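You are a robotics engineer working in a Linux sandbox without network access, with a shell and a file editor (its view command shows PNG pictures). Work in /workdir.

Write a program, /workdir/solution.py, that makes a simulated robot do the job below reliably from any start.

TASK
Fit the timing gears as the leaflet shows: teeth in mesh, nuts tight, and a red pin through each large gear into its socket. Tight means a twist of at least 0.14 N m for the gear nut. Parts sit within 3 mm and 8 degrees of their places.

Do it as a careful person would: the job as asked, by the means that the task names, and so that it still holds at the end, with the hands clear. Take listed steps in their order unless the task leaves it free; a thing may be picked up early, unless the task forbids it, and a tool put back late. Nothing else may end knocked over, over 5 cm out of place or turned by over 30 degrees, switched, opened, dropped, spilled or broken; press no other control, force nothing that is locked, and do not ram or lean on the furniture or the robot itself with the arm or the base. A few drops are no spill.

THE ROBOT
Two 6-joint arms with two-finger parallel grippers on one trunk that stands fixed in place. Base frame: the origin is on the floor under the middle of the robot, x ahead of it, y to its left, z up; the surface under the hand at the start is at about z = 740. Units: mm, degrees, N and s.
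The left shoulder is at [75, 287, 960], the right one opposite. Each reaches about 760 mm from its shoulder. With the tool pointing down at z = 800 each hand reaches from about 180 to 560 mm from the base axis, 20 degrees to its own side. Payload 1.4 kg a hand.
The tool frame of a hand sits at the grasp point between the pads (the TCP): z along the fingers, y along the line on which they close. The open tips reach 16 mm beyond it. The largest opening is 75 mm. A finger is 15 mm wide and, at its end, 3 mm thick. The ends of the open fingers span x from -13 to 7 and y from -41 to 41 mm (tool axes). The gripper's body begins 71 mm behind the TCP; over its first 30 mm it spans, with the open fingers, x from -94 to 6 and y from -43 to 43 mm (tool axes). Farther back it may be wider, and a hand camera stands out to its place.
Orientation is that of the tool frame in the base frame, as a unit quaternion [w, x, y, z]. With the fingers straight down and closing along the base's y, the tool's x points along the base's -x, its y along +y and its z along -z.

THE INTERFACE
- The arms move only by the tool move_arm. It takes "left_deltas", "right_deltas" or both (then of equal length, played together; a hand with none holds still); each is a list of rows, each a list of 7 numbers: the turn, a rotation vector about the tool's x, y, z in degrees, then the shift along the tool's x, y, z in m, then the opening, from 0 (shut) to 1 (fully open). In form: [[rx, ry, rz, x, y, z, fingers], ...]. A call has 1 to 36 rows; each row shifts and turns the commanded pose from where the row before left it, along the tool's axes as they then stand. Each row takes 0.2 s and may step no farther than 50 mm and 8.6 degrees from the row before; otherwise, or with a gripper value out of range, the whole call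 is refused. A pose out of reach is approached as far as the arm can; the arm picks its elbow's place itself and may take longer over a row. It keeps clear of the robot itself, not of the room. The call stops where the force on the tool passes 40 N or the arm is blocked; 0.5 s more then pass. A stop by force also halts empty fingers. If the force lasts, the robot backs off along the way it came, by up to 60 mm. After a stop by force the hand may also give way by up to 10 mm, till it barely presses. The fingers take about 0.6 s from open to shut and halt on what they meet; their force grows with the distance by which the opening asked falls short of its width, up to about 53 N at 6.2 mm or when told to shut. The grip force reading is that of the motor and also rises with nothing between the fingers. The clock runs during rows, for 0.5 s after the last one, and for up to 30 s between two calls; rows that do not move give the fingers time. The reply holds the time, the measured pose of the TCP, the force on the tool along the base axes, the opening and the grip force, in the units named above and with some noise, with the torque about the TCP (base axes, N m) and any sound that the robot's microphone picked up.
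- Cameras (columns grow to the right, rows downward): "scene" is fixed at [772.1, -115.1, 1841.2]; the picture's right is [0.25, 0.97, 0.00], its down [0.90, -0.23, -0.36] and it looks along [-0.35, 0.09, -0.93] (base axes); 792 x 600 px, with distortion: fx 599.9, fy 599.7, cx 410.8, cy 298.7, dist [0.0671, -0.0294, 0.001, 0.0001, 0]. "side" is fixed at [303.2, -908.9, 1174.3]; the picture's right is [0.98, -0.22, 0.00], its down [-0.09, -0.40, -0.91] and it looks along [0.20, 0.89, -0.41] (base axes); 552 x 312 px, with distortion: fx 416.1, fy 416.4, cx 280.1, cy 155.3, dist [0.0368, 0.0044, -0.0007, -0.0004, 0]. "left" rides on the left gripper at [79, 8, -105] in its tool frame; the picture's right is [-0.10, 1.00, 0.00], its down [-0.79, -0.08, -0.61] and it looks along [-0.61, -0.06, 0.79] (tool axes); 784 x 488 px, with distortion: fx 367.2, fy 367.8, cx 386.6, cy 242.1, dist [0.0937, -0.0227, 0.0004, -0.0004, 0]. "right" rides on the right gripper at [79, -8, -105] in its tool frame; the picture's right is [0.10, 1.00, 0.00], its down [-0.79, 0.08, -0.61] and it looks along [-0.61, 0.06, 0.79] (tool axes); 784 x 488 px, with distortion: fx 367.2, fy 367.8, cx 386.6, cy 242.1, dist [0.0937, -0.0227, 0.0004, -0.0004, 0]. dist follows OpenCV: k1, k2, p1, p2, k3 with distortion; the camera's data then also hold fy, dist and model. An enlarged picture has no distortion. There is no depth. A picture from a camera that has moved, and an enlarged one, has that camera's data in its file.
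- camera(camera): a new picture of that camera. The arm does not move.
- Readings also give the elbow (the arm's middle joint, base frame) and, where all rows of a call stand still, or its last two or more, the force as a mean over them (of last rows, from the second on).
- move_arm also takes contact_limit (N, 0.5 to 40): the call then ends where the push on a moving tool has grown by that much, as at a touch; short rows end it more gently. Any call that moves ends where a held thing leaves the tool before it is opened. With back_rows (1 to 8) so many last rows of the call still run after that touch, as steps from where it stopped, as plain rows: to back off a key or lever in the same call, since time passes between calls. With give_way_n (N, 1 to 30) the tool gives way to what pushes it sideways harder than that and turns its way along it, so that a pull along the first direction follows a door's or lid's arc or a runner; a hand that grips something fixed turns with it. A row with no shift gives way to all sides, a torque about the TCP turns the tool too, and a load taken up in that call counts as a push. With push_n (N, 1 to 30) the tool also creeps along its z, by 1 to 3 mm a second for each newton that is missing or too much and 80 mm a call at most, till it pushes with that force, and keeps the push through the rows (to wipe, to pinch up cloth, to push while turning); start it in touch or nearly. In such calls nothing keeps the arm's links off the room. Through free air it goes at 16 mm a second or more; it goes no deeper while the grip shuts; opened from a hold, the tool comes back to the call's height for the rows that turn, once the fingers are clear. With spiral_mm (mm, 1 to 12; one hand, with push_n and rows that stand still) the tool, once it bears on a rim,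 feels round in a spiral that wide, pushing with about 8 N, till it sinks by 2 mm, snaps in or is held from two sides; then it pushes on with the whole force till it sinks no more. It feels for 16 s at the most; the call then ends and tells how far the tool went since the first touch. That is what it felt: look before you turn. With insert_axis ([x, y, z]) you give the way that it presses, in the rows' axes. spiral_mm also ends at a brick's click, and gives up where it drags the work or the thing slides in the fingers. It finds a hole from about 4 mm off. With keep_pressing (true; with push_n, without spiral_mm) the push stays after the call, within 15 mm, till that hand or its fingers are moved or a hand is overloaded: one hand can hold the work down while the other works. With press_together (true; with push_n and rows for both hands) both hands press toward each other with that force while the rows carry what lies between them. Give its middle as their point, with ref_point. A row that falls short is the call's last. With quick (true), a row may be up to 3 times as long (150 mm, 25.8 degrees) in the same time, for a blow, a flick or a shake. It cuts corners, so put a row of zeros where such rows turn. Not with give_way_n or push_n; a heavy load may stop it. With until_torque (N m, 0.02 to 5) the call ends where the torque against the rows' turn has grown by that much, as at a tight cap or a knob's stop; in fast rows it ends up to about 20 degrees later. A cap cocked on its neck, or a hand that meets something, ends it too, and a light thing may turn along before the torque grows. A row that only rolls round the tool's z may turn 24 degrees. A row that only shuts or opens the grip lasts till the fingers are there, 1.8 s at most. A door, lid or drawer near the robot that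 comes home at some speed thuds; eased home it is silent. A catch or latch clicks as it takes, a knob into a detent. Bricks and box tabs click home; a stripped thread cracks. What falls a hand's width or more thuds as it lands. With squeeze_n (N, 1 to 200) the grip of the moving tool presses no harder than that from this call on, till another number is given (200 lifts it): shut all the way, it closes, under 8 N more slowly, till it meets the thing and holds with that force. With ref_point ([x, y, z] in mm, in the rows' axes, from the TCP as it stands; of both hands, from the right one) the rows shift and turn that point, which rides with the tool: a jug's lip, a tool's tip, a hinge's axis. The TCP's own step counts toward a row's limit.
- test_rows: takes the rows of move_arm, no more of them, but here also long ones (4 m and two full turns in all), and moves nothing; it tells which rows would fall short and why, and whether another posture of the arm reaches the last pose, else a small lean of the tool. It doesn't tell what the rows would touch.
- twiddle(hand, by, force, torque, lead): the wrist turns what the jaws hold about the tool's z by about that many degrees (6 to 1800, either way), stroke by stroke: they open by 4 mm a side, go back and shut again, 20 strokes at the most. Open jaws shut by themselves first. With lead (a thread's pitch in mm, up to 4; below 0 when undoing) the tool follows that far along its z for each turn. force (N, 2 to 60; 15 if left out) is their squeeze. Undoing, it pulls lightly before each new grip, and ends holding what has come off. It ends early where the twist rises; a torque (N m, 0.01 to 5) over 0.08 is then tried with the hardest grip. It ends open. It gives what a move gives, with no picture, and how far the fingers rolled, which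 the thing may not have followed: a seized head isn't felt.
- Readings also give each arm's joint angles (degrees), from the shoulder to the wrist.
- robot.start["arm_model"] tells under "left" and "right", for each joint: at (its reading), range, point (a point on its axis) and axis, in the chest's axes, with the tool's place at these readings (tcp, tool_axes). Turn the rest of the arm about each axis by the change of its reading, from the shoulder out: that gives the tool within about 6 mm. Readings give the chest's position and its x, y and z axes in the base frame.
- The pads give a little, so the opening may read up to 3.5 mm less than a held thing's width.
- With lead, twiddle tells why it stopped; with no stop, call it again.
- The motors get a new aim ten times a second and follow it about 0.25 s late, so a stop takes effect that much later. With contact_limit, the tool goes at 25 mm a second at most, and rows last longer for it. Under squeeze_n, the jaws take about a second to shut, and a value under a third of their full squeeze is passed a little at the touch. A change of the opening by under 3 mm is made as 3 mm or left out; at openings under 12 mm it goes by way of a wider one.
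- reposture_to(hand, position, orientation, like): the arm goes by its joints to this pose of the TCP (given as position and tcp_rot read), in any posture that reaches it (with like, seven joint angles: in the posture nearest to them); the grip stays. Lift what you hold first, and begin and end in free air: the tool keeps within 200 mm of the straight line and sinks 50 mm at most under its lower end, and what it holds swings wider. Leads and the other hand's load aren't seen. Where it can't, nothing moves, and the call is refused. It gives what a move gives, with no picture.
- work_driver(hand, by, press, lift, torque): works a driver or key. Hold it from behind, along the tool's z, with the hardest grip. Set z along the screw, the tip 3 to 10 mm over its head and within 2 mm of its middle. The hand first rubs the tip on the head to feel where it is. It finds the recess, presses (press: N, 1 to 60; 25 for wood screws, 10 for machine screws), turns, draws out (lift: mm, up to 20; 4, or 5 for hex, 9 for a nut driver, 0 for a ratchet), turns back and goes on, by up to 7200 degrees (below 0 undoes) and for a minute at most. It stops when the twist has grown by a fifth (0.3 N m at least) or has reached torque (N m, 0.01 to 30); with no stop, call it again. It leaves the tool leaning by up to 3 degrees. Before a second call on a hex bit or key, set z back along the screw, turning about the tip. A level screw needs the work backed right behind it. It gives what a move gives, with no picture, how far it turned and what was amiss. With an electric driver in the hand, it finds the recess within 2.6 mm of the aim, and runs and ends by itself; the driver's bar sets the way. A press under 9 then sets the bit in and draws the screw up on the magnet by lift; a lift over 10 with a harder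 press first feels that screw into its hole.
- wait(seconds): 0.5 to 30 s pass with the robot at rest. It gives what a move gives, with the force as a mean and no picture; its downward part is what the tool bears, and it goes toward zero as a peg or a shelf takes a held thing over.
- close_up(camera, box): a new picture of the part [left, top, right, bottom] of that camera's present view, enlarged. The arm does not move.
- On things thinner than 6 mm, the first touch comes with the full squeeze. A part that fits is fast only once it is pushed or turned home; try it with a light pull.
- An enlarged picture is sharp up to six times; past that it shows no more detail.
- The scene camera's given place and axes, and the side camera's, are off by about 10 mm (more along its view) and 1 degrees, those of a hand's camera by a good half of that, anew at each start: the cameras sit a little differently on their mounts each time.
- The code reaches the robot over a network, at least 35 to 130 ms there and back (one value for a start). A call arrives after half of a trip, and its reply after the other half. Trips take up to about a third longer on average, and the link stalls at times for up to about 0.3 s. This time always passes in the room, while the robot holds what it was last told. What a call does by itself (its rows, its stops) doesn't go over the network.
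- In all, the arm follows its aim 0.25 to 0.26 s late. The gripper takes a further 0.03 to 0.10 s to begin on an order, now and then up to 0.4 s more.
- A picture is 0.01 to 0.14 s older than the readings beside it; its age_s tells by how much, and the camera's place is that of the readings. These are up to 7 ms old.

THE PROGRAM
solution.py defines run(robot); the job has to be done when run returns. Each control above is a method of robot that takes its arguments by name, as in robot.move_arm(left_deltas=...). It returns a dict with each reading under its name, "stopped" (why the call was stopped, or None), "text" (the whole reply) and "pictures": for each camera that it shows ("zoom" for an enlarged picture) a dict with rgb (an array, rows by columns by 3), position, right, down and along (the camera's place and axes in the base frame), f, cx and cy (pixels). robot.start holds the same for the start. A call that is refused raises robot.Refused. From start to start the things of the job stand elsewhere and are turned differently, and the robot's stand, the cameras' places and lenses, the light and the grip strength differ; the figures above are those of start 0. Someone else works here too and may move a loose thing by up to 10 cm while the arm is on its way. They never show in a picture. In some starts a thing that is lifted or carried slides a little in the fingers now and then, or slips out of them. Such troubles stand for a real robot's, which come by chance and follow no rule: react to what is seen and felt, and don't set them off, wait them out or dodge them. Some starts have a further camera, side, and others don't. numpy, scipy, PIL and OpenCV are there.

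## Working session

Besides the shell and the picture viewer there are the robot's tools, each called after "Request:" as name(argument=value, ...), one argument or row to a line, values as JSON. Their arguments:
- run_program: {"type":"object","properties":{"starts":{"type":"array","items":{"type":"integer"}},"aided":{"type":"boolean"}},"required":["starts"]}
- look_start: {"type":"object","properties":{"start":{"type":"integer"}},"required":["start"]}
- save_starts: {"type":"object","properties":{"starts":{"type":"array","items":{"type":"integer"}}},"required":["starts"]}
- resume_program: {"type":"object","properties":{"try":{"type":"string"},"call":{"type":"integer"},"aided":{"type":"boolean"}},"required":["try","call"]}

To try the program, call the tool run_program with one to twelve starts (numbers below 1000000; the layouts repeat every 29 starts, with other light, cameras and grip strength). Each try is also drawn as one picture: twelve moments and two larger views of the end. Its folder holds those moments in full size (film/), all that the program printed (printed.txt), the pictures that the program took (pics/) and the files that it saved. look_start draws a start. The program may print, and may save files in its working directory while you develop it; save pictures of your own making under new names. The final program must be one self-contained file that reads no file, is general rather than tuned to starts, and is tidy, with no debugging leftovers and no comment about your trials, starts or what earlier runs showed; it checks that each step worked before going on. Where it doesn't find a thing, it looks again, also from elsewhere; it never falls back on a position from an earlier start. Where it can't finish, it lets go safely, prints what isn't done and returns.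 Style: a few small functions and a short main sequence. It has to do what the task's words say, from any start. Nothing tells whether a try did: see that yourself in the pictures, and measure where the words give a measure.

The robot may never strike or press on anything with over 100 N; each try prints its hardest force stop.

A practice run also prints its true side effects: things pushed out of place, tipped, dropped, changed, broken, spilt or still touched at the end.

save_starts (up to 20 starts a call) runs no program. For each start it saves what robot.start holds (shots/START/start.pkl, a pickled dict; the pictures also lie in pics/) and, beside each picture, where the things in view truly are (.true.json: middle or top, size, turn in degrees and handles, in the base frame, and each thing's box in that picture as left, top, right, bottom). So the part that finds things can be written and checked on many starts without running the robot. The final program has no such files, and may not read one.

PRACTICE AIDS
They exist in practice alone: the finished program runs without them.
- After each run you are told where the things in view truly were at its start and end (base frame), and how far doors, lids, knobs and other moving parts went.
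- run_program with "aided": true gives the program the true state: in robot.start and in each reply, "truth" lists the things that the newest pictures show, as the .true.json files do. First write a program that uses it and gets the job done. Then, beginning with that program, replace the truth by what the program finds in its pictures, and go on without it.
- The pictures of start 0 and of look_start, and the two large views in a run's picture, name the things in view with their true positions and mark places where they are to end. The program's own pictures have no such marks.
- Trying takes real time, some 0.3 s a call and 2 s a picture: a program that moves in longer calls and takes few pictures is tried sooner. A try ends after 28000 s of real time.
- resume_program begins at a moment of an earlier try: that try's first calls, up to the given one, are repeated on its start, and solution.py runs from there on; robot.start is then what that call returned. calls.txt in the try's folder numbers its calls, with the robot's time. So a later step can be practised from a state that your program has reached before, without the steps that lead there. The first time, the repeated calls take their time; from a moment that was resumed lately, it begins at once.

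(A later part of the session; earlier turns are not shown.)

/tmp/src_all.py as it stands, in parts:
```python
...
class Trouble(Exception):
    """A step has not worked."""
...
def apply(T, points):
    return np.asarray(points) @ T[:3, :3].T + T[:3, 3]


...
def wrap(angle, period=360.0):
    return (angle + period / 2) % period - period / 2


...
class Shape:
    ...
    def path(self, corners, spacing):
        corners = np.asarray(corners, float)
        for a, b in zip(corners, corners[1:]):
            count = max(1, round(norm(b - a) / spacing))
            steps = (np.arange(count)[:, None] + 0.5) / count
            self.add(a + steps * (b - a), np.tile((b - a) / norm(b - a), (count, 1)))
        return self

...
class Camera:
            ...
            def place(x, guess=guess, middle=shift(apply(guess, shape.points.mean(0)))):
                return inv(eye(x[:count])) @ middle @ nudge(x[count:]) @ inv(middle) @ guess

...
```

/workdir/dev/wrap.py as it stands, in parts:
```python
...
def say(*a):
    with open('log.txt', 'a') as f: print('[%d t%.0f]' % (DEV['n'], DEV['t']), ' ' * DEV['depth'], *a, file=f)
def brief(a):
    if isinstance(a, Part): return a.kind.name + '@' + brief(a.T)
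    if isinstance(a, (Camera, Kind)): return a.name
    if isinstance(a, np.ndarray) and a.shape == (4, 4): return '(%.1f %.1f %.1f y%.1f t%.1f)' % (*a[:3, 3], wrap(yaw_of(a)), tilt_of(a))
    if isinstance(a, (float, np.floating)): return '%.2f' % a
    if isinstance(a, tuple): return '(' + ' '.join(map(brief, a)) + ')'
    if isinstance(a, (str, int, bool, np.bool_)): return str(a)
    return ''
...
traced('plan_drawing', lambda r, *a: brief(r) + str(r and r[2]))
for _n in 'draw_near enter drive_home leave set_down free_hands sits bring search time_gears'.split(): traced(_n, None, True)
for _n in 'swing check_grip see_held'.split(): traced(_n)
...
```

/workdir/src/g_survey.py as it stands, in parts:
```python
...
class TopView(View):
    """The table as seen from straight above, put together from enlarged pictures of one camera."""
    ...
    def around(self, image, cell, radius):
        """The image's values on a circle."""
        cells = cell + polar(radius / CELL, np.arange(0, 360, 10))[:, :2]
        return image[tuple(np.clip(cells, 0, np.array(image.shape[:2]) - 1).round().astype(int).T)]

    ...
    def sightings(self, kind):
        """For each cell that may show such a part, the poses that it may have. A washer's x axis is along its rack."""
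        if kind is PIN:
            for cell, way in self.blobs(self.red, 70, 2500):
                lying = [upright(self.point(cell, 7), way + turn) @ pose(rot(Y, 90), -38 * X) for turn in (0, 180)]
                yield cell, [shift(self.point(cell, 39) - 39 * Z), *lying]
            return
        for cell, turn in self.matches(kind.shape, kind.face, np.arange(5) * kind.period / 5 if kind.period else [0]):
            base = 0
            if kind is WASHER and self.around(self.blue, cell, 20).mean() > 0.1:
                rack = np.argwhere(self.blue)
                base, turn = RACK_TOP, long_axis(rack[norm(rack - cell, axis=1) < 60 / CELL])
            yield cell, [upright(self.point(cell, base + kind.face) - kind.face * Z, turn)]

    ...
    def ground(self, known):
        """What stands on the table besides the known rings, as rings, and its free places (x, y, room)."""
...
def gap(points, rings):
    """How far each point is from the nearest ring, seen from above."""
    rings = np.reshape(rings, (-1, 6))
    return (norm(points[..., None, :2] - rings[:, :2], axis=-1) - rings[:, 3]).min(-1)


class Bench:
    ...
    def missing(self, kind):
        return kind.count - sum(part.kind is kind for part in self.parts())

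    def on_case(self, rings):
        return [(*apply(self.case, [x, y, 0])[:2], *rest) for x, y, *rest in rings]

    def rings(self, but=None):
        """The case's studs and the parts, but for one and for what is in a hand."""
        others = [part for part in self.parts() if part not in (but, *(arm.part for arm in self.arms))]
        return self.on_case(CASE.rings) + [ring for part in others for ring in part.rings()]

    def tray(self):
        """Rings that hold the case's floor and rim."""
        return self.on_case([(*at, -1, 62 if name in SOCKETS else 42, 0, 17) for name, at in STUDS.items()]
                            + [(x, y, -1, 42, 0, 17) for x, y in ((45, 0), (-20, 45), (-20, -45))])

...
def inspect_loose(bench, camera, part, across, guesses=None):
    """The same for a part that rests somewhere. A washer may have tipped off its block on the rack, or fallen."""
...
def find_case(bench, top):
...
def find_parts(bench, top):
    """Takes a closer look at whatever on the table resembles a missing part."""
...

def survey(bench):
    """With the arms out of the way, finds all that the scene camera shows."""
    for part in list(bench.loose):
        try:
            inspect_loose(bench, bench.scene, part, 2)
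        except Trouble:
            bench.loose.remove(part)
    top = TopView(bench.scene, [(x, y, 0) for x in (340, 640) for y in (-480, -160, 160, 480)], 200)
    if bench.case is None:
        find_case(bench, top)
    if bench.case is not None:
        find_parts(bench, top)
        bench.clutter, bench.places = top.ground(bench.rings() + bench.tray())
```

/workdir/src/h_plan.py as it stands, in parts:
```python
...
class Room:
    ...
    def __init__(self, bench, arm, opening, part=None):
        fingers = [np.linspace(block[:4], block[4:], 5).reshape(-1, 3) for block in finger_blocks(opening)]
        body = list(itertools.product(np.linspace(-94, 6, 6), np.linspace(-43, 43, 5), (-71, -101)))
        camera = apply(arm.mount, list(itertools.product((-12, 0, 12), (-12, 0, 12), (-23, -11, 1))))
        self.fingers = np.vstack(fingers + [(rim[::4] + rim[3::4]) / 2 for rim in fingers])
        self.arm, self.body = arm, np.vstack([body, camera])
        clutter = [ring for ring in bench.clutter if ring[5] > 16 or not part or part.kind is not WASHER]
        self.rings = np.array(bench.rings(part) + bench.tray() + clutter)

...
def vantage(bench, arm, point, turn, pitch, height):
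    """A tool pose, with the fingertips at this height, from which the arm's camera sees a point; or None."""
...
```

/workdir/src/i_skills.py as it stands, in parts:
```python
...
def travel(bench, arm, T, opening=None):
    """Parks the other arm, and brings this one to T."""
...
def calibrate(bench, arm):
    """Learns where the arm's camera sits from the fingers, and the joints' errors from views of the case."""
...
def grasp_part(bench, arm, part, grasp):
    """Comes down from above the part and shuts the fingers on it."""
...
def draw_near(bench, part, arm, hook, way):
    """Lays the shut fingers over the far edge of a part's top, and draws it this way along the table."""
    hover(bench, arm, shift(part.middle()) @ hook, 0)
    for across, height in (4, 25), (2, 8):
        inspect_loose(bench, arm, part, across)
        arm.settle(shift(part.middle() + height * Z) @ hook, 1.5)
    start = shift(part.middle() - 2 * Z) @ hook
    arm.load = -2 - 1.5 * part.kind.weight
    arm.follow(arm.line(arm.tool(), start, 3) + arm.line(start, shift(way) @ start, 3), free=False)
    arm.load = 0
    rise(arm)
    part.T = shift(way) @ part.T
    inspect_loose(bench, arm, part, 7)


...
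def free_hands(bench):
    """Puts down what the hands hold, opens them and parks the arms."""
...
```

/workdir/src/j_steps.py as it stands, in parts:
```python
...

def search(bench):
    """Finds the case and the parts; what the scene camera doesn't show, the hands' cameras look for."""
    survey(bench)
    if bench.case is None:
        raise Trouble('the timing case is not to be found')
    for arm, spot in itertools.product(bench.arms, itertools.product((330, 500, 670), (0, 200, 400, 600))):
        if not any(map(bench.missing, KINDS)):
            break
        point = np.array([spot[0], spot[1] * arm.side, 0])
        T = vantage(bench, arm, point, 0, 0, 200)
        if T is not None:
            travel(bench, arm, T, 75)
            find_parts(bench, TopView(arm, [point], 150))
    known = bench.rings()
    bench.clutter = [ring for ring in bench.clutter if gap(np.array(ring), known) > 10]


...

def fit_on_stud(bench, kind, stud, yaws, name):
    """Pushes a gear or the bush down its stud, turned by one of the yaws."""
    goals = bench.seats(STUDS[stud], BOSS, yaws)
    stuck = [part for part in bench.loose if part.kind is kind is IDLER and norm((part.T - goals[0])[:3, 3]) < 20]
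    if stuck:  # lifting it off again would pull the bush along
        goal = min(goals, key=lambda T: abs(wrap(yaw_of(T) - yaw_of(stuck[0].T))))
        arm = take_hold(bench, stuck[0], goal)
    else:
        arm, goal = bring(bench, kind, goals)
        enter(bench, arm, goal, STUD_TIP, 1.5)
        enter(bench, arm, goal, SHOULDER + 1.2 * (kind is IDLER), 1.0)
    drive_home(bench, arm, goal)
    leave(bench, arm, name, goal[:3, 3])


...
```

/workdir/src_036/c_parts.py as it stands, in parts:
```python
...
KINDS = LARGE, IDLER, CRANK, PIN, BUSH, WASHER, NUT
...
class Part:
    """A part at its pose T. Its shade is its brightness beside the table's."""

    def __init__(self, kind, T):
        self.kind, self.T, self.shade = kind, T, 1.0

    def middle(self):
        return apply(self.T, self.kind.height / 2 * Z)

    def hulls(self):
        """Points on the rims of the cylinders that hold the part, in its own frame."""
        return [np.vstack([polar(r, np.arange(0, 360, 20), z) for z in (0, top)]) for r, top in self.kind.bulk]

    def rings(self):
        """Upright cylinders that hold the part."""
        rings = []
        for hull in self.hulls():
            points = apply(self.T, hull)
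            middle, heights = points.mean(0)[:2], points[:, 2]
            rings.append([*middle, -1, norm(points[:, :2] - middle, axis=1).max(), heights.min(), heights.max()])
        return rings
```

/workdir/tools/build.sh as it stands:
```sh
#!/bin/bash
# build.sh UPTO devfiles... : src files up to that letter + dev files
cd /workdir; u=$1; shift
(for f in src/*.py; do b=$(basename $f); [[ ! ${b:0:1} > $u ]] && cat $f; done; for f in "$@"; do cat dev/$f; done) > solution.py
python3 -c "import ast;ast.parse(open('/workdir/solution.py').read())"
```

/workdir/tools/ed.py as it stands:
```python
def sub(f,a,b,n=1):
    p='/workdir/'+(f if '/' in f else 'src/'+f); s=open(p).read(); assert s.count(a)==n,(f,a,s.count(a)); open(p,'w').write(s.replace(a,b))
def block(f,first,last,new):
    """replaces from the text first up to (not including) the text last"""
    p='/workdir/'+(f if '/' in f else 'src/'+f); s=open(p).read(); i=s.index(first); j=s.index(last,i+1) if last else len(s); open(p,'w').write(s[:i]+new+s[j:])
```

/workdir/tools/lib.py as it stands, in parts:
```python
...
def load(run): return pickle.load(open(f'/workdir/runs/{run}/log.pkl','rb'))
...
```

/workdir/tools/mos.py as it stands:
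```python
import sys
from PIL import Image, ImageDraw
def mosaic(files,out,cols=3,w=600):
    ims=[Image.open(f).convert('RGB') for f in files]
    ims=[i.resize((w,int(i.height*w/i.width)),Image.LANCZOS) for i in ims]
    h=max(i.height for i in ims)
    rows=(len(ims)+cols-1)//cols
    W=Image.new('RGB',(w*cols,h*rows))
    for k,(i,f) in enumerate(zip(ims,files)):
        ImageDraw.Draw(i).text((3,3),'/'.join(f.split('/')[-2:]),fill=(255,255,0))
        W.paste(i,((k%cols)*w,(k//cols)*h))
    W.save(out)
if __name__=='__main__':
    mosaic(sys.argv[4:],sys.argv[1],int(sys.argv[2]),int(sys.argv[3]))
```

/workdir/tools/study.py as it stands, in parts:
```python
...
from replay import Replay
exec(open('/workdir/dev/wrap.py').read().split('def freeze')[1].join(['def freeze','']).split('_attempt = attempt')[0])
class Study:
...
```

Request:
run_program(
  starts=[1014,1052,1024,1051,1054,1055,1056,1036],
)

```text
start 1014: the program ran to its end; ended at 99 s after 69 calls; force stops 0; side effects: none; picture: runs/040_start1014/film.png
truly, at the start (base frame, mm): idler bush middle [746.0, 396.0, 752.0], turned -102.0 degrees; idler gear middle [544.0, 455.0, 752.0], turned -55.0 degrees; gear washer middle [515.0, -166.0, 754.0], turned -90.0 degrees; crank gear middle [359.0, 178.0, 752.0], turned -164.0 degrees; gear washer middle [515.0, -222.0, 754.0], turned -90.0 degrees; cam gear middle [616.0, 281.0, 752.0], turned 157.0 degrees; gear washer middle [515.0, -278.0, 754.0], turned -90.0 degrees; pump gear middle [602.0, -177.0, 752.0], turned 14.0 degrees; gear washer middle [515.0, -334.0, 754.0], turned -90.0 degrees; timing pin middle [615.0, -442.0, 766.0], turned 98.0 degrees; timing pin middle [345.0, -211.0, 766.0], turned 78.0 degrees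; gear nut middle [401.0, -417.0, 746.0], turned 168.0 degrees; gear nut middle [414.0, -313.0, 746.0], turned -14.0 degrees; gear nut middle [711.0, -151.0, 746.0], turned -18.0 degrees; gear nut middle [369.0, -143.0, 746.0], turned -1.0 degrees
truly, at the end (base frame, mm): idler bush middle [746.0, 396.0, 752.0], turned -102.0 degrees; idler gear middle [544.0, 455.0, 752.0], turned -55.0 degrees; gear washer middle [515.0, -166.0, 754.0], turned -90.0 degrees; crank gear middle [359.0, 178.0, 752.0], turned -164.0 degrees; gear washer middle [515.0, -222.0, 754.0], turned -90.0 degrees; cam gear middle [616.0, 281.0, 752.0], turned 157.0 degrees; gear washer middle [515.0, -278.0, 754.0], turned -90.0 degrees; pump gear middle [602.0, -177.0, 752.0], turned 14.0 degrees; gear washer middle [515.0, -334.0, 754.0], turned -90.0 degrees; timing pin middle [615.0, -442.0, 766.0], turned 98.0 degrees; timing pin middle [345.0, -211.0, 766.0], turned 78.0 degrees; gear nut middle [401.0, -417.0, 746.0], turned 168.0 degrees; gear nut middle [414.0, -313.0, 746.0], turned -14.0 degrees; gear nut middle [711.0, -151.0, 746.0], turned -18.0 degrees; gear nut middle [369.0, -143.0, 746.0], turned -1.0 degrees
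end 1 calls 69 real 95

start 1052: the program ran to its end; ended at 101 s after 66 calls; force stops 0; side effects: none; picture: runs/040_start1052/film.png
truly, at the start (base frame, mm): idler bush middle [575.0, 196.0, 752.0], turned -33.0 degrees; idler gear middle [334.0, 129.0, 752.0], turned -118.0 degrees; gear washer middle [466.0, -312.0, 754.0], turned -94.0 degrees; crank gear middle [310.0, 267.0, 752.0], turned 84.0 degrees; gear washer middle [465.0, -372.0, 754.0], turned -90.0 degrees; cam gear middle [472.0, 195.0, 752.0], turned 0.0 degrees; gear washer middle [465.0, -428.0, 754.0], turned -90.0 degrees; pump gear middle [605.0, -365.0, 752.0], turned -60.0 degrees; gear washer middle [466.0, -476.0, 754.0], turned -89.0 degrees; timing pin middle [527.0, -527.0, 766.0], turned 67.0 degrees; timing pin middle [344.0, -353.0, 766.0], turned 77.0 degrees; gear nut middle [304.0, -1.0, 746.0], turned -98.0 degrees; gear nut middle [314.0, -231.0, 746.0], turned 50.0 degrees; gear nut middle [323.0, -308.0, 746.0], turned -67.0 degrees; gear nut middle [737.0, -452.0, 746.0], turned -88.0 degrees; timing case middle [475.0, -98.0, 771.0], turned -90.0 degrees
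truly, at the end (base frame, mm): idler bush middle [575.0, 196.0, 752.0], turned -33.0 degrees; idler gear middle [334.0, 129.0, 752.0], turned -118.0 degrees; gear washer middle [466.0, -312.0, 754.0], turned -94.0 degrees; crank gear middle [310.0, 267.0, 752.0], turned 84.0 degrees; gear washer middle [465.0, -372.0, 754.0], turned -90.0 degrees; cam gear middle [472.0, 195.0, 752.0], turned 0.0 degrees; gear washer middle [465.0, -428.0, 754.0], turned -90.0 degrees; pump gear middle [605.0, -365.0, 752.0], turned -60.0 degrees; gear washer middle [466.0, -476.0, 754.0], turned -89.0 degrees; timing pin middle [527.0, -527.0, 766.0], turned 67.0 degrees; timing pin middle [344.0, -353.0, 766.0], turned 77.0 degrees; gear nut middle [304.0, -1.0, 746.0], turned -98.0 degrees; gear nut middle [314.0, -231.0, 746.0], turned 50.0 degrees; gear nut middle [323.0, -308.0, 746.0], turned -67.0 degrees; gear nut middle [737.0, -452.0, 746.0], turned -88.0 degrees
end 1 calls 66 real 99

start 1024: the program ran to its end; ended at 99 s after 67 calls; force stops 0; side effects: none; picture: runs/040_start1024/film.png
truly, at the start (base frame, mm): idler bush middle [288.0, 29.0, 752.0], turned -114.0 degrees; idler gear middle [708.0, 426.0, 752.0], turned 19.0 degrees; gear washer middle [465.0, -166.0, 754.0], turned -90.0 degrees; crank gear middle [311.0, -76.0, 752.0], turned 79.0 degrees; gear washer middle [466.0, -214.0, 754.0], turned -90.0 degrees; cam gear middle [439.0, 328.0, 752.0], turned 172.0 degrees; gear washer middle [465.0, -278.0, 754.0], turned -90.0 degrees; pump gear middle [589.0, -471.0, 752.0], turned 5.0 degrees; gear washer middle [465.0, -334.0, 754.0], turned -90.0 degrees; timing pin middle [679.0, -342.0, 766.0], turned 126.0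 degrees; timing pin middle [355.0, -449.0, 766.0], turned 107.0 degrees; gear nut middle [311.0, -158.0, 746.0], turned -126.0 degrees; gear nut middle [341.0, -335.0, 746.0], turned 50.0 degrees; gear nut middle [527.0, -336.0, 746.0], turned -77.0 degrees; gear nut middle [421.0, -333.0, 746.0], turned 168.0 degrees; timing case middle [475.0, 52.0, 771.0], turned -90.0 degrees
truly, at the end (base frame, mm): idler bush middle [288.0, 29.0, 752.0], turned -114.0 degrees; idler gear middle [708.0, 426.0, 752.0], turned 19.0 degrees; gear washer middle [465.0, -166.0, 754.0], turned -90.0 degrees; crank gear middle [311.0, -76.0, 752.0], turned 79.0 degrees; gear washer middle [466.0, -214.0, 754.0], turned -90.0 degrees; cam gear middle [439.0, 328.0, 752.0], turned 172.0 degrees; gear washer middle [465.0, -278.0, 754.0], turned -90.0 degrees; pump gear middle [589.0, -471.0, 752.0], turned 5.0 degrees; gear washer middle [465.0, -334.0, 754.0], turned -90.0 degrees; timing pin middle [679.0, -342.0, 766.0], turned 126.0 degrees; timing pin middle [355.0, -449.0, 766.0], turned 107.0 degrees; gear nut middle [311.0, -158.0, 746.0], turned -126.0 degrees; gear nut middle [341.0, -335.0, 746.0], turned 50.0 degrees; gear nut middle [527.0, -336.0, 746.0], turned -77.0 degrees; gear nut middle [421.0, -333.0, 746.0], turned 168.0 degrees
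end 1 calls 67 real 100

start 1051: the program ran to its end; ended at 101 s after 69 calls; force stops 0; side effects: none; picture: runs/040_start1051/film.png
truly, at the start (base frame, mm): idler bush middle [695.0, 452.0, 752.0], turned -98.0 degrees; idler gear middle [451.0, 300.0, 752.0], turned -58.0 degrees; gear washer middle [565.0, -161.0, 754.0], turned -95.0 degrees; crank gear middle [556.0, 278.0, 752.0], turned 43.0 degrees; gear washer middle [565.0, -222.0, 754.0], turned -90.0 degrees; cam gear middle [391.0, 105.0, 752.0], turned -28.0 degrees; gear washer middle [565.0, -278.0, 754.0], turned -90.0 degrees; pump gear middle [691.0, -208.0, 752.0], turned -108.0 degrees; gear washer middle [565.0, -334.0, 754.0], turned -90.0 degrees; timing pin middle [428.0, -137.0, 766.0], turned 151.0 degrees; timing pin middle [732.0, -364.0, 766.0], turned 14.0 degrees; gear nut middle [483.0, -246.0, 746.0], turned 62.0 degrees; gear nut middle [473.0, -174.0, 746.0], turned -94.0 degrees; gear nut middle [424.0, -57.0, 746.0], turned 178.0 degrees; gear nut middle [459.0, -303.0, 746.0], turned -172.0 degrees; timing case middle [575.0, 52.0, 771.0], turned -90.0 degrees
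truly, at the end (base frame, mm): idler bush middle [695.0, 452.0, 752.0], turned -98.0 degrees; idler gear middle [451.0, 300.0, 752.0], turned -58.0 degrees; gear washer middle [565.0, -161.0, 754.0], turned -95.0 degrees; crank gear middle [556.0, 278.0, 752.0], turned 43.0 degrees; gear washer middle [565.0, -222.0, 754.0], turned -90.0 degrees; cam gear middle [391.0, 105.0, 752.0], turned -28.0 degrees; gear washer middle [565.0, -278.0, 754.0], turned -90.0 degrees; pump gear middle [691.0, -208.0, 752.0], turned -108.0 degrees; gear washer middle [565.0, -334.0, 754.0], turned -90.0 degrees; timing pin middle [428.0, -137.0, 766.0], turned 151.0 degrees; timing pin middle [732.0, -364.0, 766.0], turned 14.0 degrees; gear nut middle [483.0, -246.0, 746.0], turned 62.0 degrees; gear nut middle [473.0, -174.0, 746.0], turned -94.0 degrees; gear nut middle [424.0, -57.0, 746.0], turned 178.0 degrees; gear nut middle [459.0, -303.0, 746.0], turned -172.0 degrees
end 1 calls 69 real 92

start 1054: the program ran to its end; ended at 97 s after 66 calls; force stops 0; side effects: none; picture: runs/040_start1054/film.png
truly, at the start (base frame, mm): idler bush middle [362.0, 237.0, 752.0], turned -97.0 degrees; idler gear middle [648.0, 311.0, 752.0], turned -92.0 degrees; gear washer middle [515.0, -116.0, 754.0], turned -90.0 degrees; crank gear middle [497.0, 568.0, 752.0], turned -26.0 degrees; gear washer middle [515.0, -172.0, 754.0], turned -90.0 degrees; cam gear middle [421.0, 442.0, 752.0], turned 39.0 degrees; gear washer middle [515.0, -228.0, 754.0], turned -90.0 degrees; pump gear middle [760.0, -204.0, 752.0], turned -79.0 degrees; gear washer middle [515.0, -284.0, 754.0], turned -90.0 degrees; timing pin middle [515.0, -367.0, 766.0], turned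 116.0 degrees; timing pin middle [571.0, -112.0, 766.0], turned -48.0 degrees; gear nut middle [685.0, -46.0, 746.0], turned 108.0 degrees; gear nut middle [613.0, -139.0, 746.0], turned 38.0 degrees; gear nut middle [357.0, -38.0, 746.0], turned -176.0 degrees; gear nut middle [647.0, -94.0, 746.0], turned 137.0 degrees; timing case middle [525.0, 102.0, 771.0], turned -90.0 degrees
truly, at the end (base frame, mm): idler bush middle [362.0, 237.0, 752.0], turned -97.0 degrees; idler gear middle [648.0, 311.0, 752.0], turned -92.0 degrees; gear washer middle [515.0, -116.0, 754.0], turned -90.0 degrees; crank gear middle [497.0, 568.0, 752.0], turned -26.0 degrees; gear washer middle [515.0, -172.0, 754.0], turned -90.0 degrees; cam gear middle [421.0, 442.0, 752.0], turned 39.0 degrees; gear washer middle [515.0, -228.0, 754.0], turned -90.0 degrees; pump gear middle [760.0, -204.0, 752.0], turned -79.0 degrees; gear washer middle [515.0, -284.0, 754.0], turned -90.0 degrees; timing pin middle [515.0, -367.0, 766.0], turned 116.0 degrees; timing pin middle [571.0, -112.0, 766.0], turned -48.0 degrees; gear nut middle [685.0, -46.0, 746.0], turned 108.0 degrees; gear nut middle [613.0, -139.0, 746.0], turned 38.0 degrees; gear nut middle [357.0, -38.0, 746.0], turned -176.0 degrees; gear nut middle [647.0, -94.0, 746.0], turned 137.0 degrees
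end 1 calls 66 real 92

start 1055: the program ran to its end; ended at 104 s after 68 calls; force stops 0; side effects: none; picture: runs/040_start1055/film.png
truly, at the start (base frame, mm): idler bush middle [438.0, 288.0, 752.0], turned 116.0 degrees; idler gear middle [604.0, 517.0, 752.0], turned -18.0 degrees; gear washer middle [415.0, -116.0, 754.0], turned -90.0 degrees; crank gear middle [602.0, 121.0, 752.0], turned 4.0 degrees; gear washer middle [415.0, -174.0, 754.0], turned -90.0 degrees; cam gear middle [395.0, 394.0, 752.0], turned -168.0 degrees; gear washer middle [415.0, -228.0, 754.0], turned -90.0 degrees; pump gear middle [534.0, -163.0, 752.0], turned -78.0 degrees; gear washer middle [415.0, -284.0, 754.0], turned -90.0 degrees; timing pin middle [577.0, -304.0, 766.0], turned 105.0 degrees; timing pin middle [623.0, -111.0, 766.0], turned -153.0 degrees; gear nut middle [283.0, 213.0, 746.0], turned 86.0 degrees; gear nut middle [288.0, -136.0, 746.0], turned -167.0 degrees; gear nut middle [271.0, 119.0, 746.0], turned -82.0 degrees; gear nut middle [261.0, -273.0, 746.0], turned 131.0 degrees; timing case middle [425.0, 102.0, 771.0], turned -90.0 degrees
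truly, at the end (base frame, mm): idler bush middle [438.0, 288.0, 752.0], turned 116.0 degrees; idler gear middle [604.0, 517.0, 752.0], turned -18.0 degrees; gear washer middle [415.0, -116.0, 754.0], turned -90.0 degrees; crank gear middle [602.0, 121.0, 752.0], turned 4.0 degrees; gear washer middle [415.0, -174.0, 754.0], turned -90.0 degrees; cam gear middle [395.0, 394.0, 752.0], turned -168.0 degrees; gear washer middle [415.0, -228.0, 754.0], turned -90.0 degrees; pump gear middle [534.0, -163.0, 752.0], turned -78.0 degrees; gear washer middle [415.0, -284.0, 754.0], turned -90.0 degrees; timing pin middle [577.0, -304.0, 766.0], turned 105.0 degrees; timing pin middle [623.0, -111.0, 766.0], turned -153.0 degrees; gear nut middle [283.0, 213.0, 746.0], turned 86.0 degrees; gear nut middle [288.0, -136.0, 746.0], turned -167.0 degrees; gear nut middle [271.0, 119.0, 746.0], turned -82.0 degrees; gear nut middle [261.0, -273.0, 746.0], turned 131.0 degrees
end 1 calls 68 real 102

start 1056: the program ran to its end; ended at 99 s after 68 calls; force stops 0; side effects: none; picture: runs/040_start1056/film.png
truly, at the start (base frame, mm): idler bush middle [280.0, 111.0, 752.0], turned 55.0 degrees; idler gear middle [406.0, 161.0, 752.0], turned -68.0 degrees; gear washer middle [415.0, -266.0, 754.0], turned -90.0 degrees; crank gear middle [405.0, 365.0, 752.0], turned 6.0 degrees; gear washer middle [416.0, -319.0, 754.0], turned -91.0 degrees; cam gear middle [545.0, 180.0, 752.0], turned 72.0 degrees; gear washer middle [415.0, -378.0, 754.0], turned -90.0 degrees; pump gear middle [545.0, -285.0, 752.0], turned -166.0 degrees; gear washer middle [416.0, -440.0, 754.0], turned -87.0 degrees; timing pin middle [460.0, -396.0, 766.0], turned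 -2.0 degrees; timing pin middle [302.0, -294.0, 766.0], turned -149.0 degrees; gear nut middle [306.0, -356.0, 746.0], turned -115.0 degrees; gear nut middle [295.0, -75.0, 746.0], turned 146.0 degrees; gear nut middle [281.0, -454.0, 746.0], turned 166.0 degrees; gear nut middle [605.0, -433.0, 746.0], turned -91.0 degrees; timing case middle [425.0, -48.0, 771.0], turned -90.0 degrees
truly, at the end (base frame, mm): idler bush middle [280.0, 111.0, 752.0], turned 55.0 degrees; idler gear middle [406.0, 161.0, 752.0], turned -68.0 degrees; gear washer middle [415.0, -266.0, 754.0], turned -90.0 degrees; crank gear middle [405.0, 365.0, 752.0], turned 6.0 degrees; gear washer middle [416.0, -319.0, 754.0], turned -91.0 degrees; cam gear middle [545.0, 180.0, 752.0], turned 72.0 degrees; gear washer middle [415.0, -378.0, 754.0], turned -90.0 degrees; pump gear middle [545.0, -285.0, 752.0], turned -166.0 degrees; gear washer middle [416.0, -440.0, 754.0], turned -87.0 degrees; timing pin middle [460.0, -396.0, 766.0], turned -2.0 degrees; timing pin middle [302.0, -294.0, 766.0], turned -149.0 degrees; gear nut middle [306.0, -356.0, 746.0], turned -115.0 degrees; gear nut middle [295.0, -75.0, 746.0], turned 146.0 degrees; gear nut middle [281.0, -454.0, 746.0], turned 166.0 degrees; gear nut middle [605.0, -433.0, 746.0], turned -91.0 degrees
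end 1 calls 68 real 93

start 1036: the program ran to its end; ended at 99 s after 69 calls; force stops 0; side effects: none; picture: runs/040_start1036/film.png
truly, at the start (base frame, mm): idler bush middle [577.0, 250.0, 752.0], turned 45.0 degrees; idler gear middle [515.0, 400.0, 752.0], turned 111.0 degrees; gear washer middle [515.0, -216.0, 754.0], turned -90.0 degrees; crank gear middle [624.0, 375.0, 752.0], turned 132.0 degrees; gear washer middle [514.0, -280.0, 754.0], turned -88.0 degrees; cam gear middle [438.0, 218.0, 752.0], turned 114.0 degrees; gear washer middle [515.0, -328.0, 754.0], turned -90.0 degrees; pump gear middle [617.0, -240.0, 752.0], turned -134.0 degrees; gear washer middle [515.0, -374.0, 754.0], turned -91.0 degrees; timing pin middle [452.0, -243.0, 766.0], turned -94.0 degrees; timing pin middle [440.0, -475.0, 766.0], turned 105.0 degrees; gear nut middle [425.0, -191.0, 746.0], turned 102.0 degrees; gear nut middle [350.0, -253.0, 746.0], turned -133.0 degrees; gear nut middle [553.0, -458.0, 746.0], turned -121.0 degrees; gear nut middle [418.0, -367.0, 746.0], turned 164.0 degrees; timing case middle [525.0, 2.0, 771.0], turned -90.0 degrees
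truly, at the end (base frame, mm): idler bush middle [577.0, 250.0, 752.0], turned 45.0 degrees; idler gear middle [515.0, 400.0, 752.0], turned 111.0 degrees; gear washer middle [515.0, -216.0, 754.0], turned -90.0 degrees; crank gear middle [624.0, 375.0, 752.0], turned 132.0 degrees; gear washer middle [514.0, -280.0, 754.0], turned -88.0 degrees; cam gear middle [438.0, 218.0, 752.0], turned 114.0 degrees; gear washer middle [515.0, -328.0, 754.0], turned -90.0 degrees; pump gear middle [617.0, -240.0, 752.0], turned -134.0 degrees; gear washer middle [515.0, -374.0, 754.0], turned -91.0 degrees; timing pin middle [452.0, -243.0, 766.0], turned -94.0 degrees; timing pin middle [440.0, -475.0, 766.0], turned 105.0 degrees; gear nut middle [425.0, -191.0, 746.0], turned 102.0 degrees; gear nut middle [350.0, -253.0, 746.0], turned -133.0 degrees; gear nut middle [553.0, -458.0, 746.0], turned -121.0 degrees; gear nut middle [418.0, -367.0, 746.0], turned 164.0 degrees
end 1 calls 69 real 90
```

```bash
cd /workdir; for s in 1014 1052 1024 1051 1054 1055 1056 1036; do echo "== $s"; grep -E "survey missing|case scene|poor fit|calibrate (left|right)|TROUBLE" runs/040_start$s/log.txt | cut -c1-170; done; python3 - <<'EOF'
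import sys; sys.path.insert(0,'/workdir/tools')
import pickle,glob,re,json,numpy as np
EOF
grep inspect runs/040_start1014/log.txt | cut -c1-150; ls runs/040_start1014; ls shots/1014/pics
```

```text
== 1014
[11 t10]    case scene 0.79 innov [-1.9   2.91  6.45]
[11 t10]    case scene 0.79 innov [-0.   -0.01  0.06]
[26 t10]   survey missing [] clutter 431 places 123 shades [np.float64(1.01), np.float64(0.41)]
[45 t50]  calibrate left base [-45.14  24.19  -0.8 ] zero [-0.56  1.09 -1.44 -4.8  -3.09  3.49] mount [-4.72  4.05 -1.09 -0.07  0.3   0.46]
[67 t90]  calibrate right base [-18.72  10.9   -0.18] zero [-0.86  0.15  0.28  0.61 -0.14  5.07] mount [ 5.06 -3.27 11.02  0.42  0.29 -0.26]
== 1052
[12 t14]    case scene 0.84 innov [-0.83 -4.92  8.68]
[12 t14]    case scene 0.84 innov [0.   0.01 0.02]
[27 t14]   survey missing [] clutter 626 places 141 shades [np.float64(1.71), np.float64(0.55)]
[46 t56]  calibrate left base [-11.08   8.3    0.66] zero [-0.3   0.9  -0.41 -0.12  0.57  2.04] mount [ 0.83  0.62  1.66  0.55 -0.37 -0.28]
[65 t93]  calibrate right base [-17.75   6.41  -0.55] zero [-0.09 -0.2  -0.37 -1.94 -0.13 -0.91] mount [ 3.08 -1.11 -1.79  0.2   0.47  0.15]
== 1024
[12 t14]    case scene 0.87 innov [ 0.95 -1.84  4.71]
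[12 t14]    case scene 0.87 innov [0.   0.06 0.05]
[27 t14]   survey missing [] clutter 641 places 144 shades [np.float64(0.59), np.float64(1.33)]
[46 t54]  calibrate left base [-24.98  -9.08  -0.36] zero [-0.09  0.49 -0.59 -0.62  3.09  3.13] mount [-4.01  5.49 -2.13  0.87 -0.13 -0.4 ]
[65 t90]  calibrate right base [-2.88 -5.7  -1.1 ] zero [ 1.45  1.1  -0.16  2.5   3.08 -3.08] mount [-1.72  8.26 -8.85  0.56 -0.1  -0.29]
== 1051
[11 t11]    case scene 0.86 innov [ 0.21  0.57 -1.32]
[11 t11]    case scene 0.86 innov [-0.03  0.   -0.01]
[26 t11]   survey missing [] clutter 27 places 101 shades [np.float64(2.08), np.float64(0.57)]
[46 t52]  calibrate left base [11.57 12.17 -0.42] zero [-0.39  1.76 -0.76  3.65  0.12 -1.54] mount [ 1.73  1.46 18.9   0.72 -0.1   0.2 ]
[67 t92]  calibrate right base [6.41 9.77 0.08] zero [-0.15  0.22 -0.31  1.77 -0.21 -0.34] mount [ 9.3   0.14 -6.7   0.13  0.46  0.17]
== 1054
[11 t12]    case scene 0.84 innov [-0.29 -0.16 -0.9 ]
[11 t12]    case scene 0.84 innov [ 0.09 -0.   -0.05]
[26 t12]   survey missing [] clutter 239 places 128 shades [np.float64(1.74), np.float64(0.57)]
[44 t50]  calibrate left base [-13.76  18.17   0.07] zero [ 0.33  0.51 -0.71 -1.62  0.01  1.93] mount [  6.13  -3.22 -15.77   0.17   0.1    0.27]
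[64 t87]  calibrate right base [-24.38  20.5    0.6 ] zero [-0.44 -0.62  0.15 -3.16  2.09 -0.38] mount [-0.67 -2.27 11.59  0.45 -0.16  0.16]
== 1055
[11 t14]    case scene 0.86 innov [-2.02  2.37 -6.77]
[11 t14]    case scene 0.86 innov [ 0.04 -0.   -0.02]
[26 t14]   survey missing [] clutter 660 places 112 shades [np.float64(0.64), np.float64(1.17)]
[45 t55]  calibrate left base [-43.55  -2.91  -0.05] zero [-1.17  0.12 -0.82 -4.73 -1.36 -1.27] mount [  1.43   4.13 -10.19  -0.1    0.07  -0.17]
[66 t94]  calibrate right base [-14.79  -4.74  -0.72] zero [ 0.53  0.45 -0.35  0.06  0.23 -1.48] mount [ 2.96 -0.87 -1.97  0.67 -0.11 -0.08]
== 1056
[11 t11]    case scene 0.88 innov [ 1.02  0.85 -6.36]
[11 t11]    case scene 0.88 innov [-0.06  0.02 -0.02]
[26 t11]   survey missing [] clutter 728 places 153 shades [np.float64(1.26), np.float64(0.55)]
[46 t52]  calibrate left base [-4.3  -1.91 -0.5 ] zero [-0.36  0.51 -0.07  0.19  0.03 -1.76] mount [ 0.76  1.65 -0.04  0.95 -0.02 -0.37]
[66 t90]  calibrate right base [-16.2   -6.37  -0.76] zero [-0.4   0.07 -0.5  -2.35 -2.03  1.23] mount [ 0.8  -1.06 12.7   0.95  0.01  0.  ]
== 1036
[11 t11]    case scene 0.84 innov [-0.8   0.59  7.27]
[11 t11]    case scene 0.84 innov [ 0.06 -0.02  0.02]
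[26 t11]   survey missing [] clutter 212 places 135 shades [np.float64(1.47), np.float64(0.58)]
[46 t51]  calibrate left base [17.33 -1.9  -0.68] zero [ 0.48  1.95 -0.93  3.82  1.12 -1.56] mount [-4.96  1.59 12.16  0.36  0.14 -0.37]
[67 t90]  calibrate right base [-2.17  2.9  -0.7 ] zero [-0.85 -0.45  0.32 -0.29  0.31 -5.21] mount [-0.21  2.61 -3.75  0.38  0.01  0.2 ]
[12 t10]    inspect scene large gear@(597.7 290.0 -0.1 y156.1 t0.1) 0.80
[13 t10]    inspect scene large gear@(579.4 -166.0 -0.0 y13.5 t0.0) 0.76
[14 t10]    inspect scene idler gear@(526.3 464.0 -0.0 y7.4 t0.0) 0.93
[15 t10]    inspect scene crank gear@(340.1 189.8 -0.0 y16.0 t0.0) 0.88
[16 t10]    inspect scene pin@(323.1 -195.8 -0.0 y0.4 t0.0) 0.69
[17 t10]    inspect scene pin@(590.0 -428.2 -0.0 y0.0 t0.0) 0.79
[18 t10]    inspect scene bush@(727.8 404.1 -0.0 y-0.0 t0.0) 0.78
[19 t10]    inspect scene washer@(504.6 -355.7 0.0 y-0.0 t0.0) 0.59
[20 t10]    inspect scene washer@(492.8 -210.1 11.6 y88.7 t0.2) 0.78
[21 t10]    inspect scene washer@(493.4 -154.7 11.5 y86.7 t0.1) 0.80
[22 t10]    inspect scene washer@(491.7 -264.3 12.2 y90.2 t0.2) 0.80
[23 t10]    inspect scene nut@(391.4 -300.1 0.0 y15.0 t0.0) 0.74
[24 t10]    inspect scene nut@(348.3 -129.7 -0.0 y28.7 t0.0) 0.76
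[25 t10]    inspect scene nut@(377.8 -403.6 0.0 y16.7 t0.0) 0.69
[26 t10]    inspect scene nut@(688.3 -140.7 0.0 y11.6 t0.0) 0.73
calls.txt
film
film.png
log.pkl
log.txt
ov
pics
printed.txt
solution.py
start.pkl
state_00.pkl
000_left.json
000_left.png
000_left.true.json
000_right.json
000_right.png
000_right.true.json
000_scene.json
000_scene.png
000_scene.true.json
000_side.json
000_side.png
000_side.true.json
```

```bash
cd /workdir/tools; python3 mos.py ../pics/a.png 2 700 ../runs/040_start1014/ov/0019_1.jpg ../runs/040_start1014/ov/0022_1.jpg ../shots/1014/pics/000_scene.png ../runs/040_start1014/ov/0011_1.jpg; ls ../runs/040_start1014/pics | head -20
```

```text
000_left.json
000_left.png
000_right.json
000_right.png
000_scene.json
000_scene.png
000_side.json
000_side.png
004_zoom.json
004_zoom.png
005_zoom.json
005_zoom.png
007_zoom.json
007_zoom.png
008_zoom.json
008_zoom.png
009_zoom.json
009_zoom.png
010_zoom.json
010_zoom.png
```

View /workdir/pics/a.png

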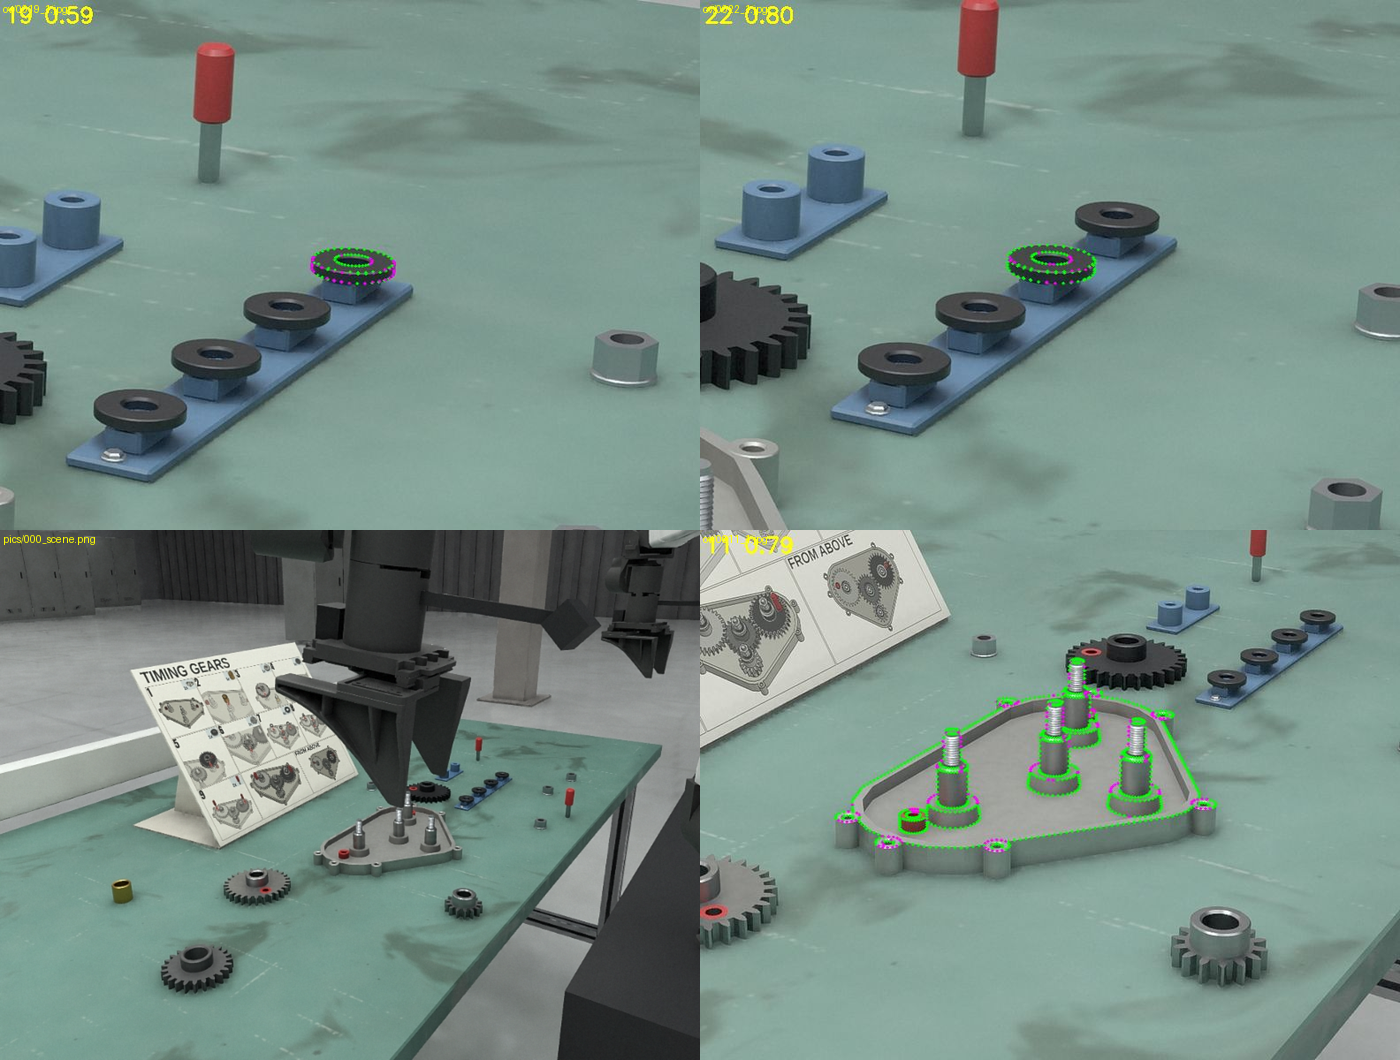

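```bash
cd /workdir/tools; cat > /tmp/e3.py <<'EOF'
from ed import *
sub('c_parts.py', '''    """A part at its pose T. Its shade is its brightness beside the table's."""

    def __init__(self, kind, T):
        self.kind, self.T, self.shade = kind, T, 1.0
''', '''    """A part at its pose T."""

    def __init__(self, kind, T):
        self.kind, self.T = kind, T
        self.shade = 1.0  # its brightness beside the table's
        self.doubted = False  # whether a hand's camera has failed to find it there
''')
sub('g_survey.py', "self.around(self.blue, cell, 20).mean() > 0.1:", "max(self.around(self.blue, cell, r).mean() for r in (20, 30)) > 0.1:")
sub('g_survey.py', "- rings[:, 3]).min(-1)", "- rings[:, 3]).min(-1, initial=np.inf)")
sub('g_survey.py', """        return [(*apply(self.case, [x, y, 0])[:2], *rest) for x, y, *rest in rings]
""", """        return [] if self.case is None else [(*apply(self.case, [x, y, 0])[:2], *rest) for x, y, *rest in rings]
""")
sub('g_survey.py', """    def on_case(self, rings):""", """    def complete(self):
        return self.case is not None and not any(map(self.missing, KINDS))

    def on_case(self, rings):""")
sub('g_survey.py', """    if bench.case is None:
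        find_case(bench, top)
    if bench.case is not None:
        find_parts(bench, top)
        bench.clutter, bench.places = top.ground(bench.rings() + bench.tray())
""", """    find_things(bench, top)
    bench.clutter, bench.places = top.ground(bench.rings() + bench.tray())
""")
sub('g_survey.py', """def survey(bench):""", """def find_things(bench, top):
    if bench.case is None:
        find_case(bench, top)
    if bench.case is not None:
        find_parts(bench, top)


def survey(bench):""")
sub('h_plan.py', "self.rings = np.array(bench.rings(part) + bench.tray() + clutter)", "self.rings = np.reshape(bench.rings(part) + bench.tray() + clutter, (-1, 6))")
block('j_steps.py', 'def search(bench):', 'def fit_on_stud', '''def look_around(bench):
    """The hands' cameras look for what the scene camera doesn't show, or shows in the wrong place."""
    spots = [part.middle()[:2] for part in bench.loose if part.doubted]
    bench.loose = [part for part in bench.loose if not part.doubted]
    for y, x in [*(spot[::-1] for spot in spots), *itertools.product(SEARCH_Y, SEARCH_X)]:
        if bench.complete():
            break
        arm, point = bench.arms[int(y < 0)], np.array([x, y, 0])
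        T = vantage(bench, arm, point, 0, 0, 200)
        if T is not None:
            travel(bench, arm, T, 75)
            find_things(bench, TopView(arm, [point], 150))
    known = bench.rings()
    bench.clutter = [ring for ring in bench.clutter if gap(np.array(ring), known) > 10]


def get_ready(bench):
    free_hands(bench)
    survey(bench)
    if bench.case is None:
        raise Trouble('the timing case is not to be found')
    for arm in bench.arms:
        calibrate(bench, arm)
    look_around(bench)


''')
sub('j_steps.py', """    spots = [part.middle()[:2] for part in bench.loose if part.doubted]
    bench.loose = [part for part in bench.loose if not part.doubted]
    for y, x in [*(spot[::-1] for spot in spots), *itertools.product(SEARCH_Y, SEARCH_X)]:
""", """    spots = [part.middle()[:2] for part in bench.loose if part.doubted]
    spots += [(x, y) for y in (-100, -300, -500, 100, 300, 500) for x in (500, 330, 670)]
    bench.loose = [part for part in bench.loose if not part.doubted]
    for x, y in spots:
""")
sub('j_steps.py', """        search(bench)
    return step""", """        survey(bench)
        look_around(bench)
    return step""")
sub('i_skills.py', """        inspect_loose(bench, arm, part, across)
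    grasp_part(bench, arm, part, grasp)
""", """        part.doubted = True
        inspect_loose(bench, arm, part, across)
        part.doubted = False
    grasp_part(bench, arm, part, grasp)
""")
sub('dev/wrap.py', "sits bring search time_gears", "sits bring look_around time_gears")
EOF
PYTHONPATH=. python3 /tmp/e3.py; cd ..; awk 'length>120{print FILENAME": "FNR": "length}' src/*.py; cat dev/skip.py; cat dev/tip.py | head -30
python3 - <<'EOF'
import json,glob,numpy as np
P=[]
for f in glob.glob('/workdir/shots/*/pics/000_scene.true.json'):
    for t in json.load(open(f)) if isinstance(json.load(open(f)),list) else json.load(open(f)).get('things',[]):
        m=t.get('middle')
        if m and t['name'] not in('timing case',): P.append(m[:2])
P=np.array(P); print(P.min(0),P.max(0),len(P))
EOF
```

```text
SKIP['tighten_nut'] = lambda *a: None


def tip(bench, kind, tilts):
    rng = np.random.default_rng(int(abs(bench.case[0, 3] * 100)))
    part = min((p for p in bench.loose if p.kind is kind), key=lambda p: p.T[0, 3])
    for tilt in tilts:
        spin = -bearing(-part.T[2, :2]) if lies(part.T) else kind.period / 2 - 30 * (kind is NUT)
        spins = [spin] if lies(part.T) else range(0, 360, 60)
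        goals = np.vstack([resting_poses(bench, part, kind.stance(tilt, s)) for s in spins])
        for n in 3, 10, 40, 200:
            some = goals[rng.choice(len(goals), n * len(spins))]
            if best_move(bench, part, some, 0)[0] < 40: break
        cost, grasp, goal, arm = best_move(bench, part, some, 0); say('TIP', brief(cost), brief(goal))
        if grasp is None: return
        hover(bench, arm, part.T @ grasp, kind.width + 14); inspect_loose(bench, arm, part, 4); grasp_part(bench, arm, part, grasp); rise(arm)
        set_down(bench, arm, goal)
        bench.loose.remove(part); free_hands(bench); old = list(bench.loose); survey(bench)
        new = [p for p in bench.loose if p not in old]; print('tipped', brief(goal), 'found', *map(brief, new))
        if not new: return
        part = new[0]
def raise_all(bench):
    for part in list(bench.loose):
        for _ in range(3):
            if part.kind is not PIN and tilt_of(part.T) > 60: stand_up(bench, part); print('raised', brief(part))
_tip = tip
def tip(bench, *a):
    try: _tip(bench, *a)
    except Trouble as e: print('tip failed', e); free_hands(bench); survey(bench)
traced('stand_up', None, True)
STEPS = [STEPS[0], (tip, NUT, [88, 178]), (raise_all,)]Traceback (most recent call last):
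  File "<stdin>", line 7, in <module>
    return umr_minimum(a, axis, None, out, keepdims, initial, where)
ValueError: zero-size array to reduction operation minimum which has no identity
```

```bash
cd /workdir; cat > dev/blind.py <<'EOF'

_fp, _fc = find_parts, find_case
def find_parts(bench, top):
    if top.camera.name != 'scene': _fp(bench, top); say('hand search missing', [(k.name, bench.missing(k)) for k in KINDS if bench.missing(k)])
def find_case(bench, top):
    if top.camera.name != 'scene' or NOCASE == 0: _fc(bench, top); say('find_case', top.camera.name, bench.case is not None and brief(bench.case))
NOCASE = 0
LAST = 2
EOF
tools/build.sh z wrap.py blind.py; head -c 600 shots/1014/pics/000_scene.true.json
```

```text
{"time_s": 0.0, "things": [{"name": "idler bush", "centre": [746.0, 396.0, 752.0], "size": [24.0, 24.0, 24.0], "yaw": -102.0, "tilt": 0, "foot_top_z": [740.0, 764.0], "box": [126, 395, 151, 423]}, {"name": "idler gear", "centre": [544.0, 455.0, 752.0], "size": [75.0, 75.0, 24.0], "yaw": -55.0, "tilt": 0, "foot_top_z": [740.0, 764.0], "box": [181, 468, 264, 526]}, {"name": "gear washer", "centre": [515.0, -166.0, 754.0], "size": [28.0, 28.0, 4.0], "yaw": -90.0, "tilt": 0, "foot_top_z": [752.0, 756.0], "box": [519, 300, 537, 309]}, {"name": "crank gear", "centre": [359.0, 178.0, 752.0], "size": 
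```

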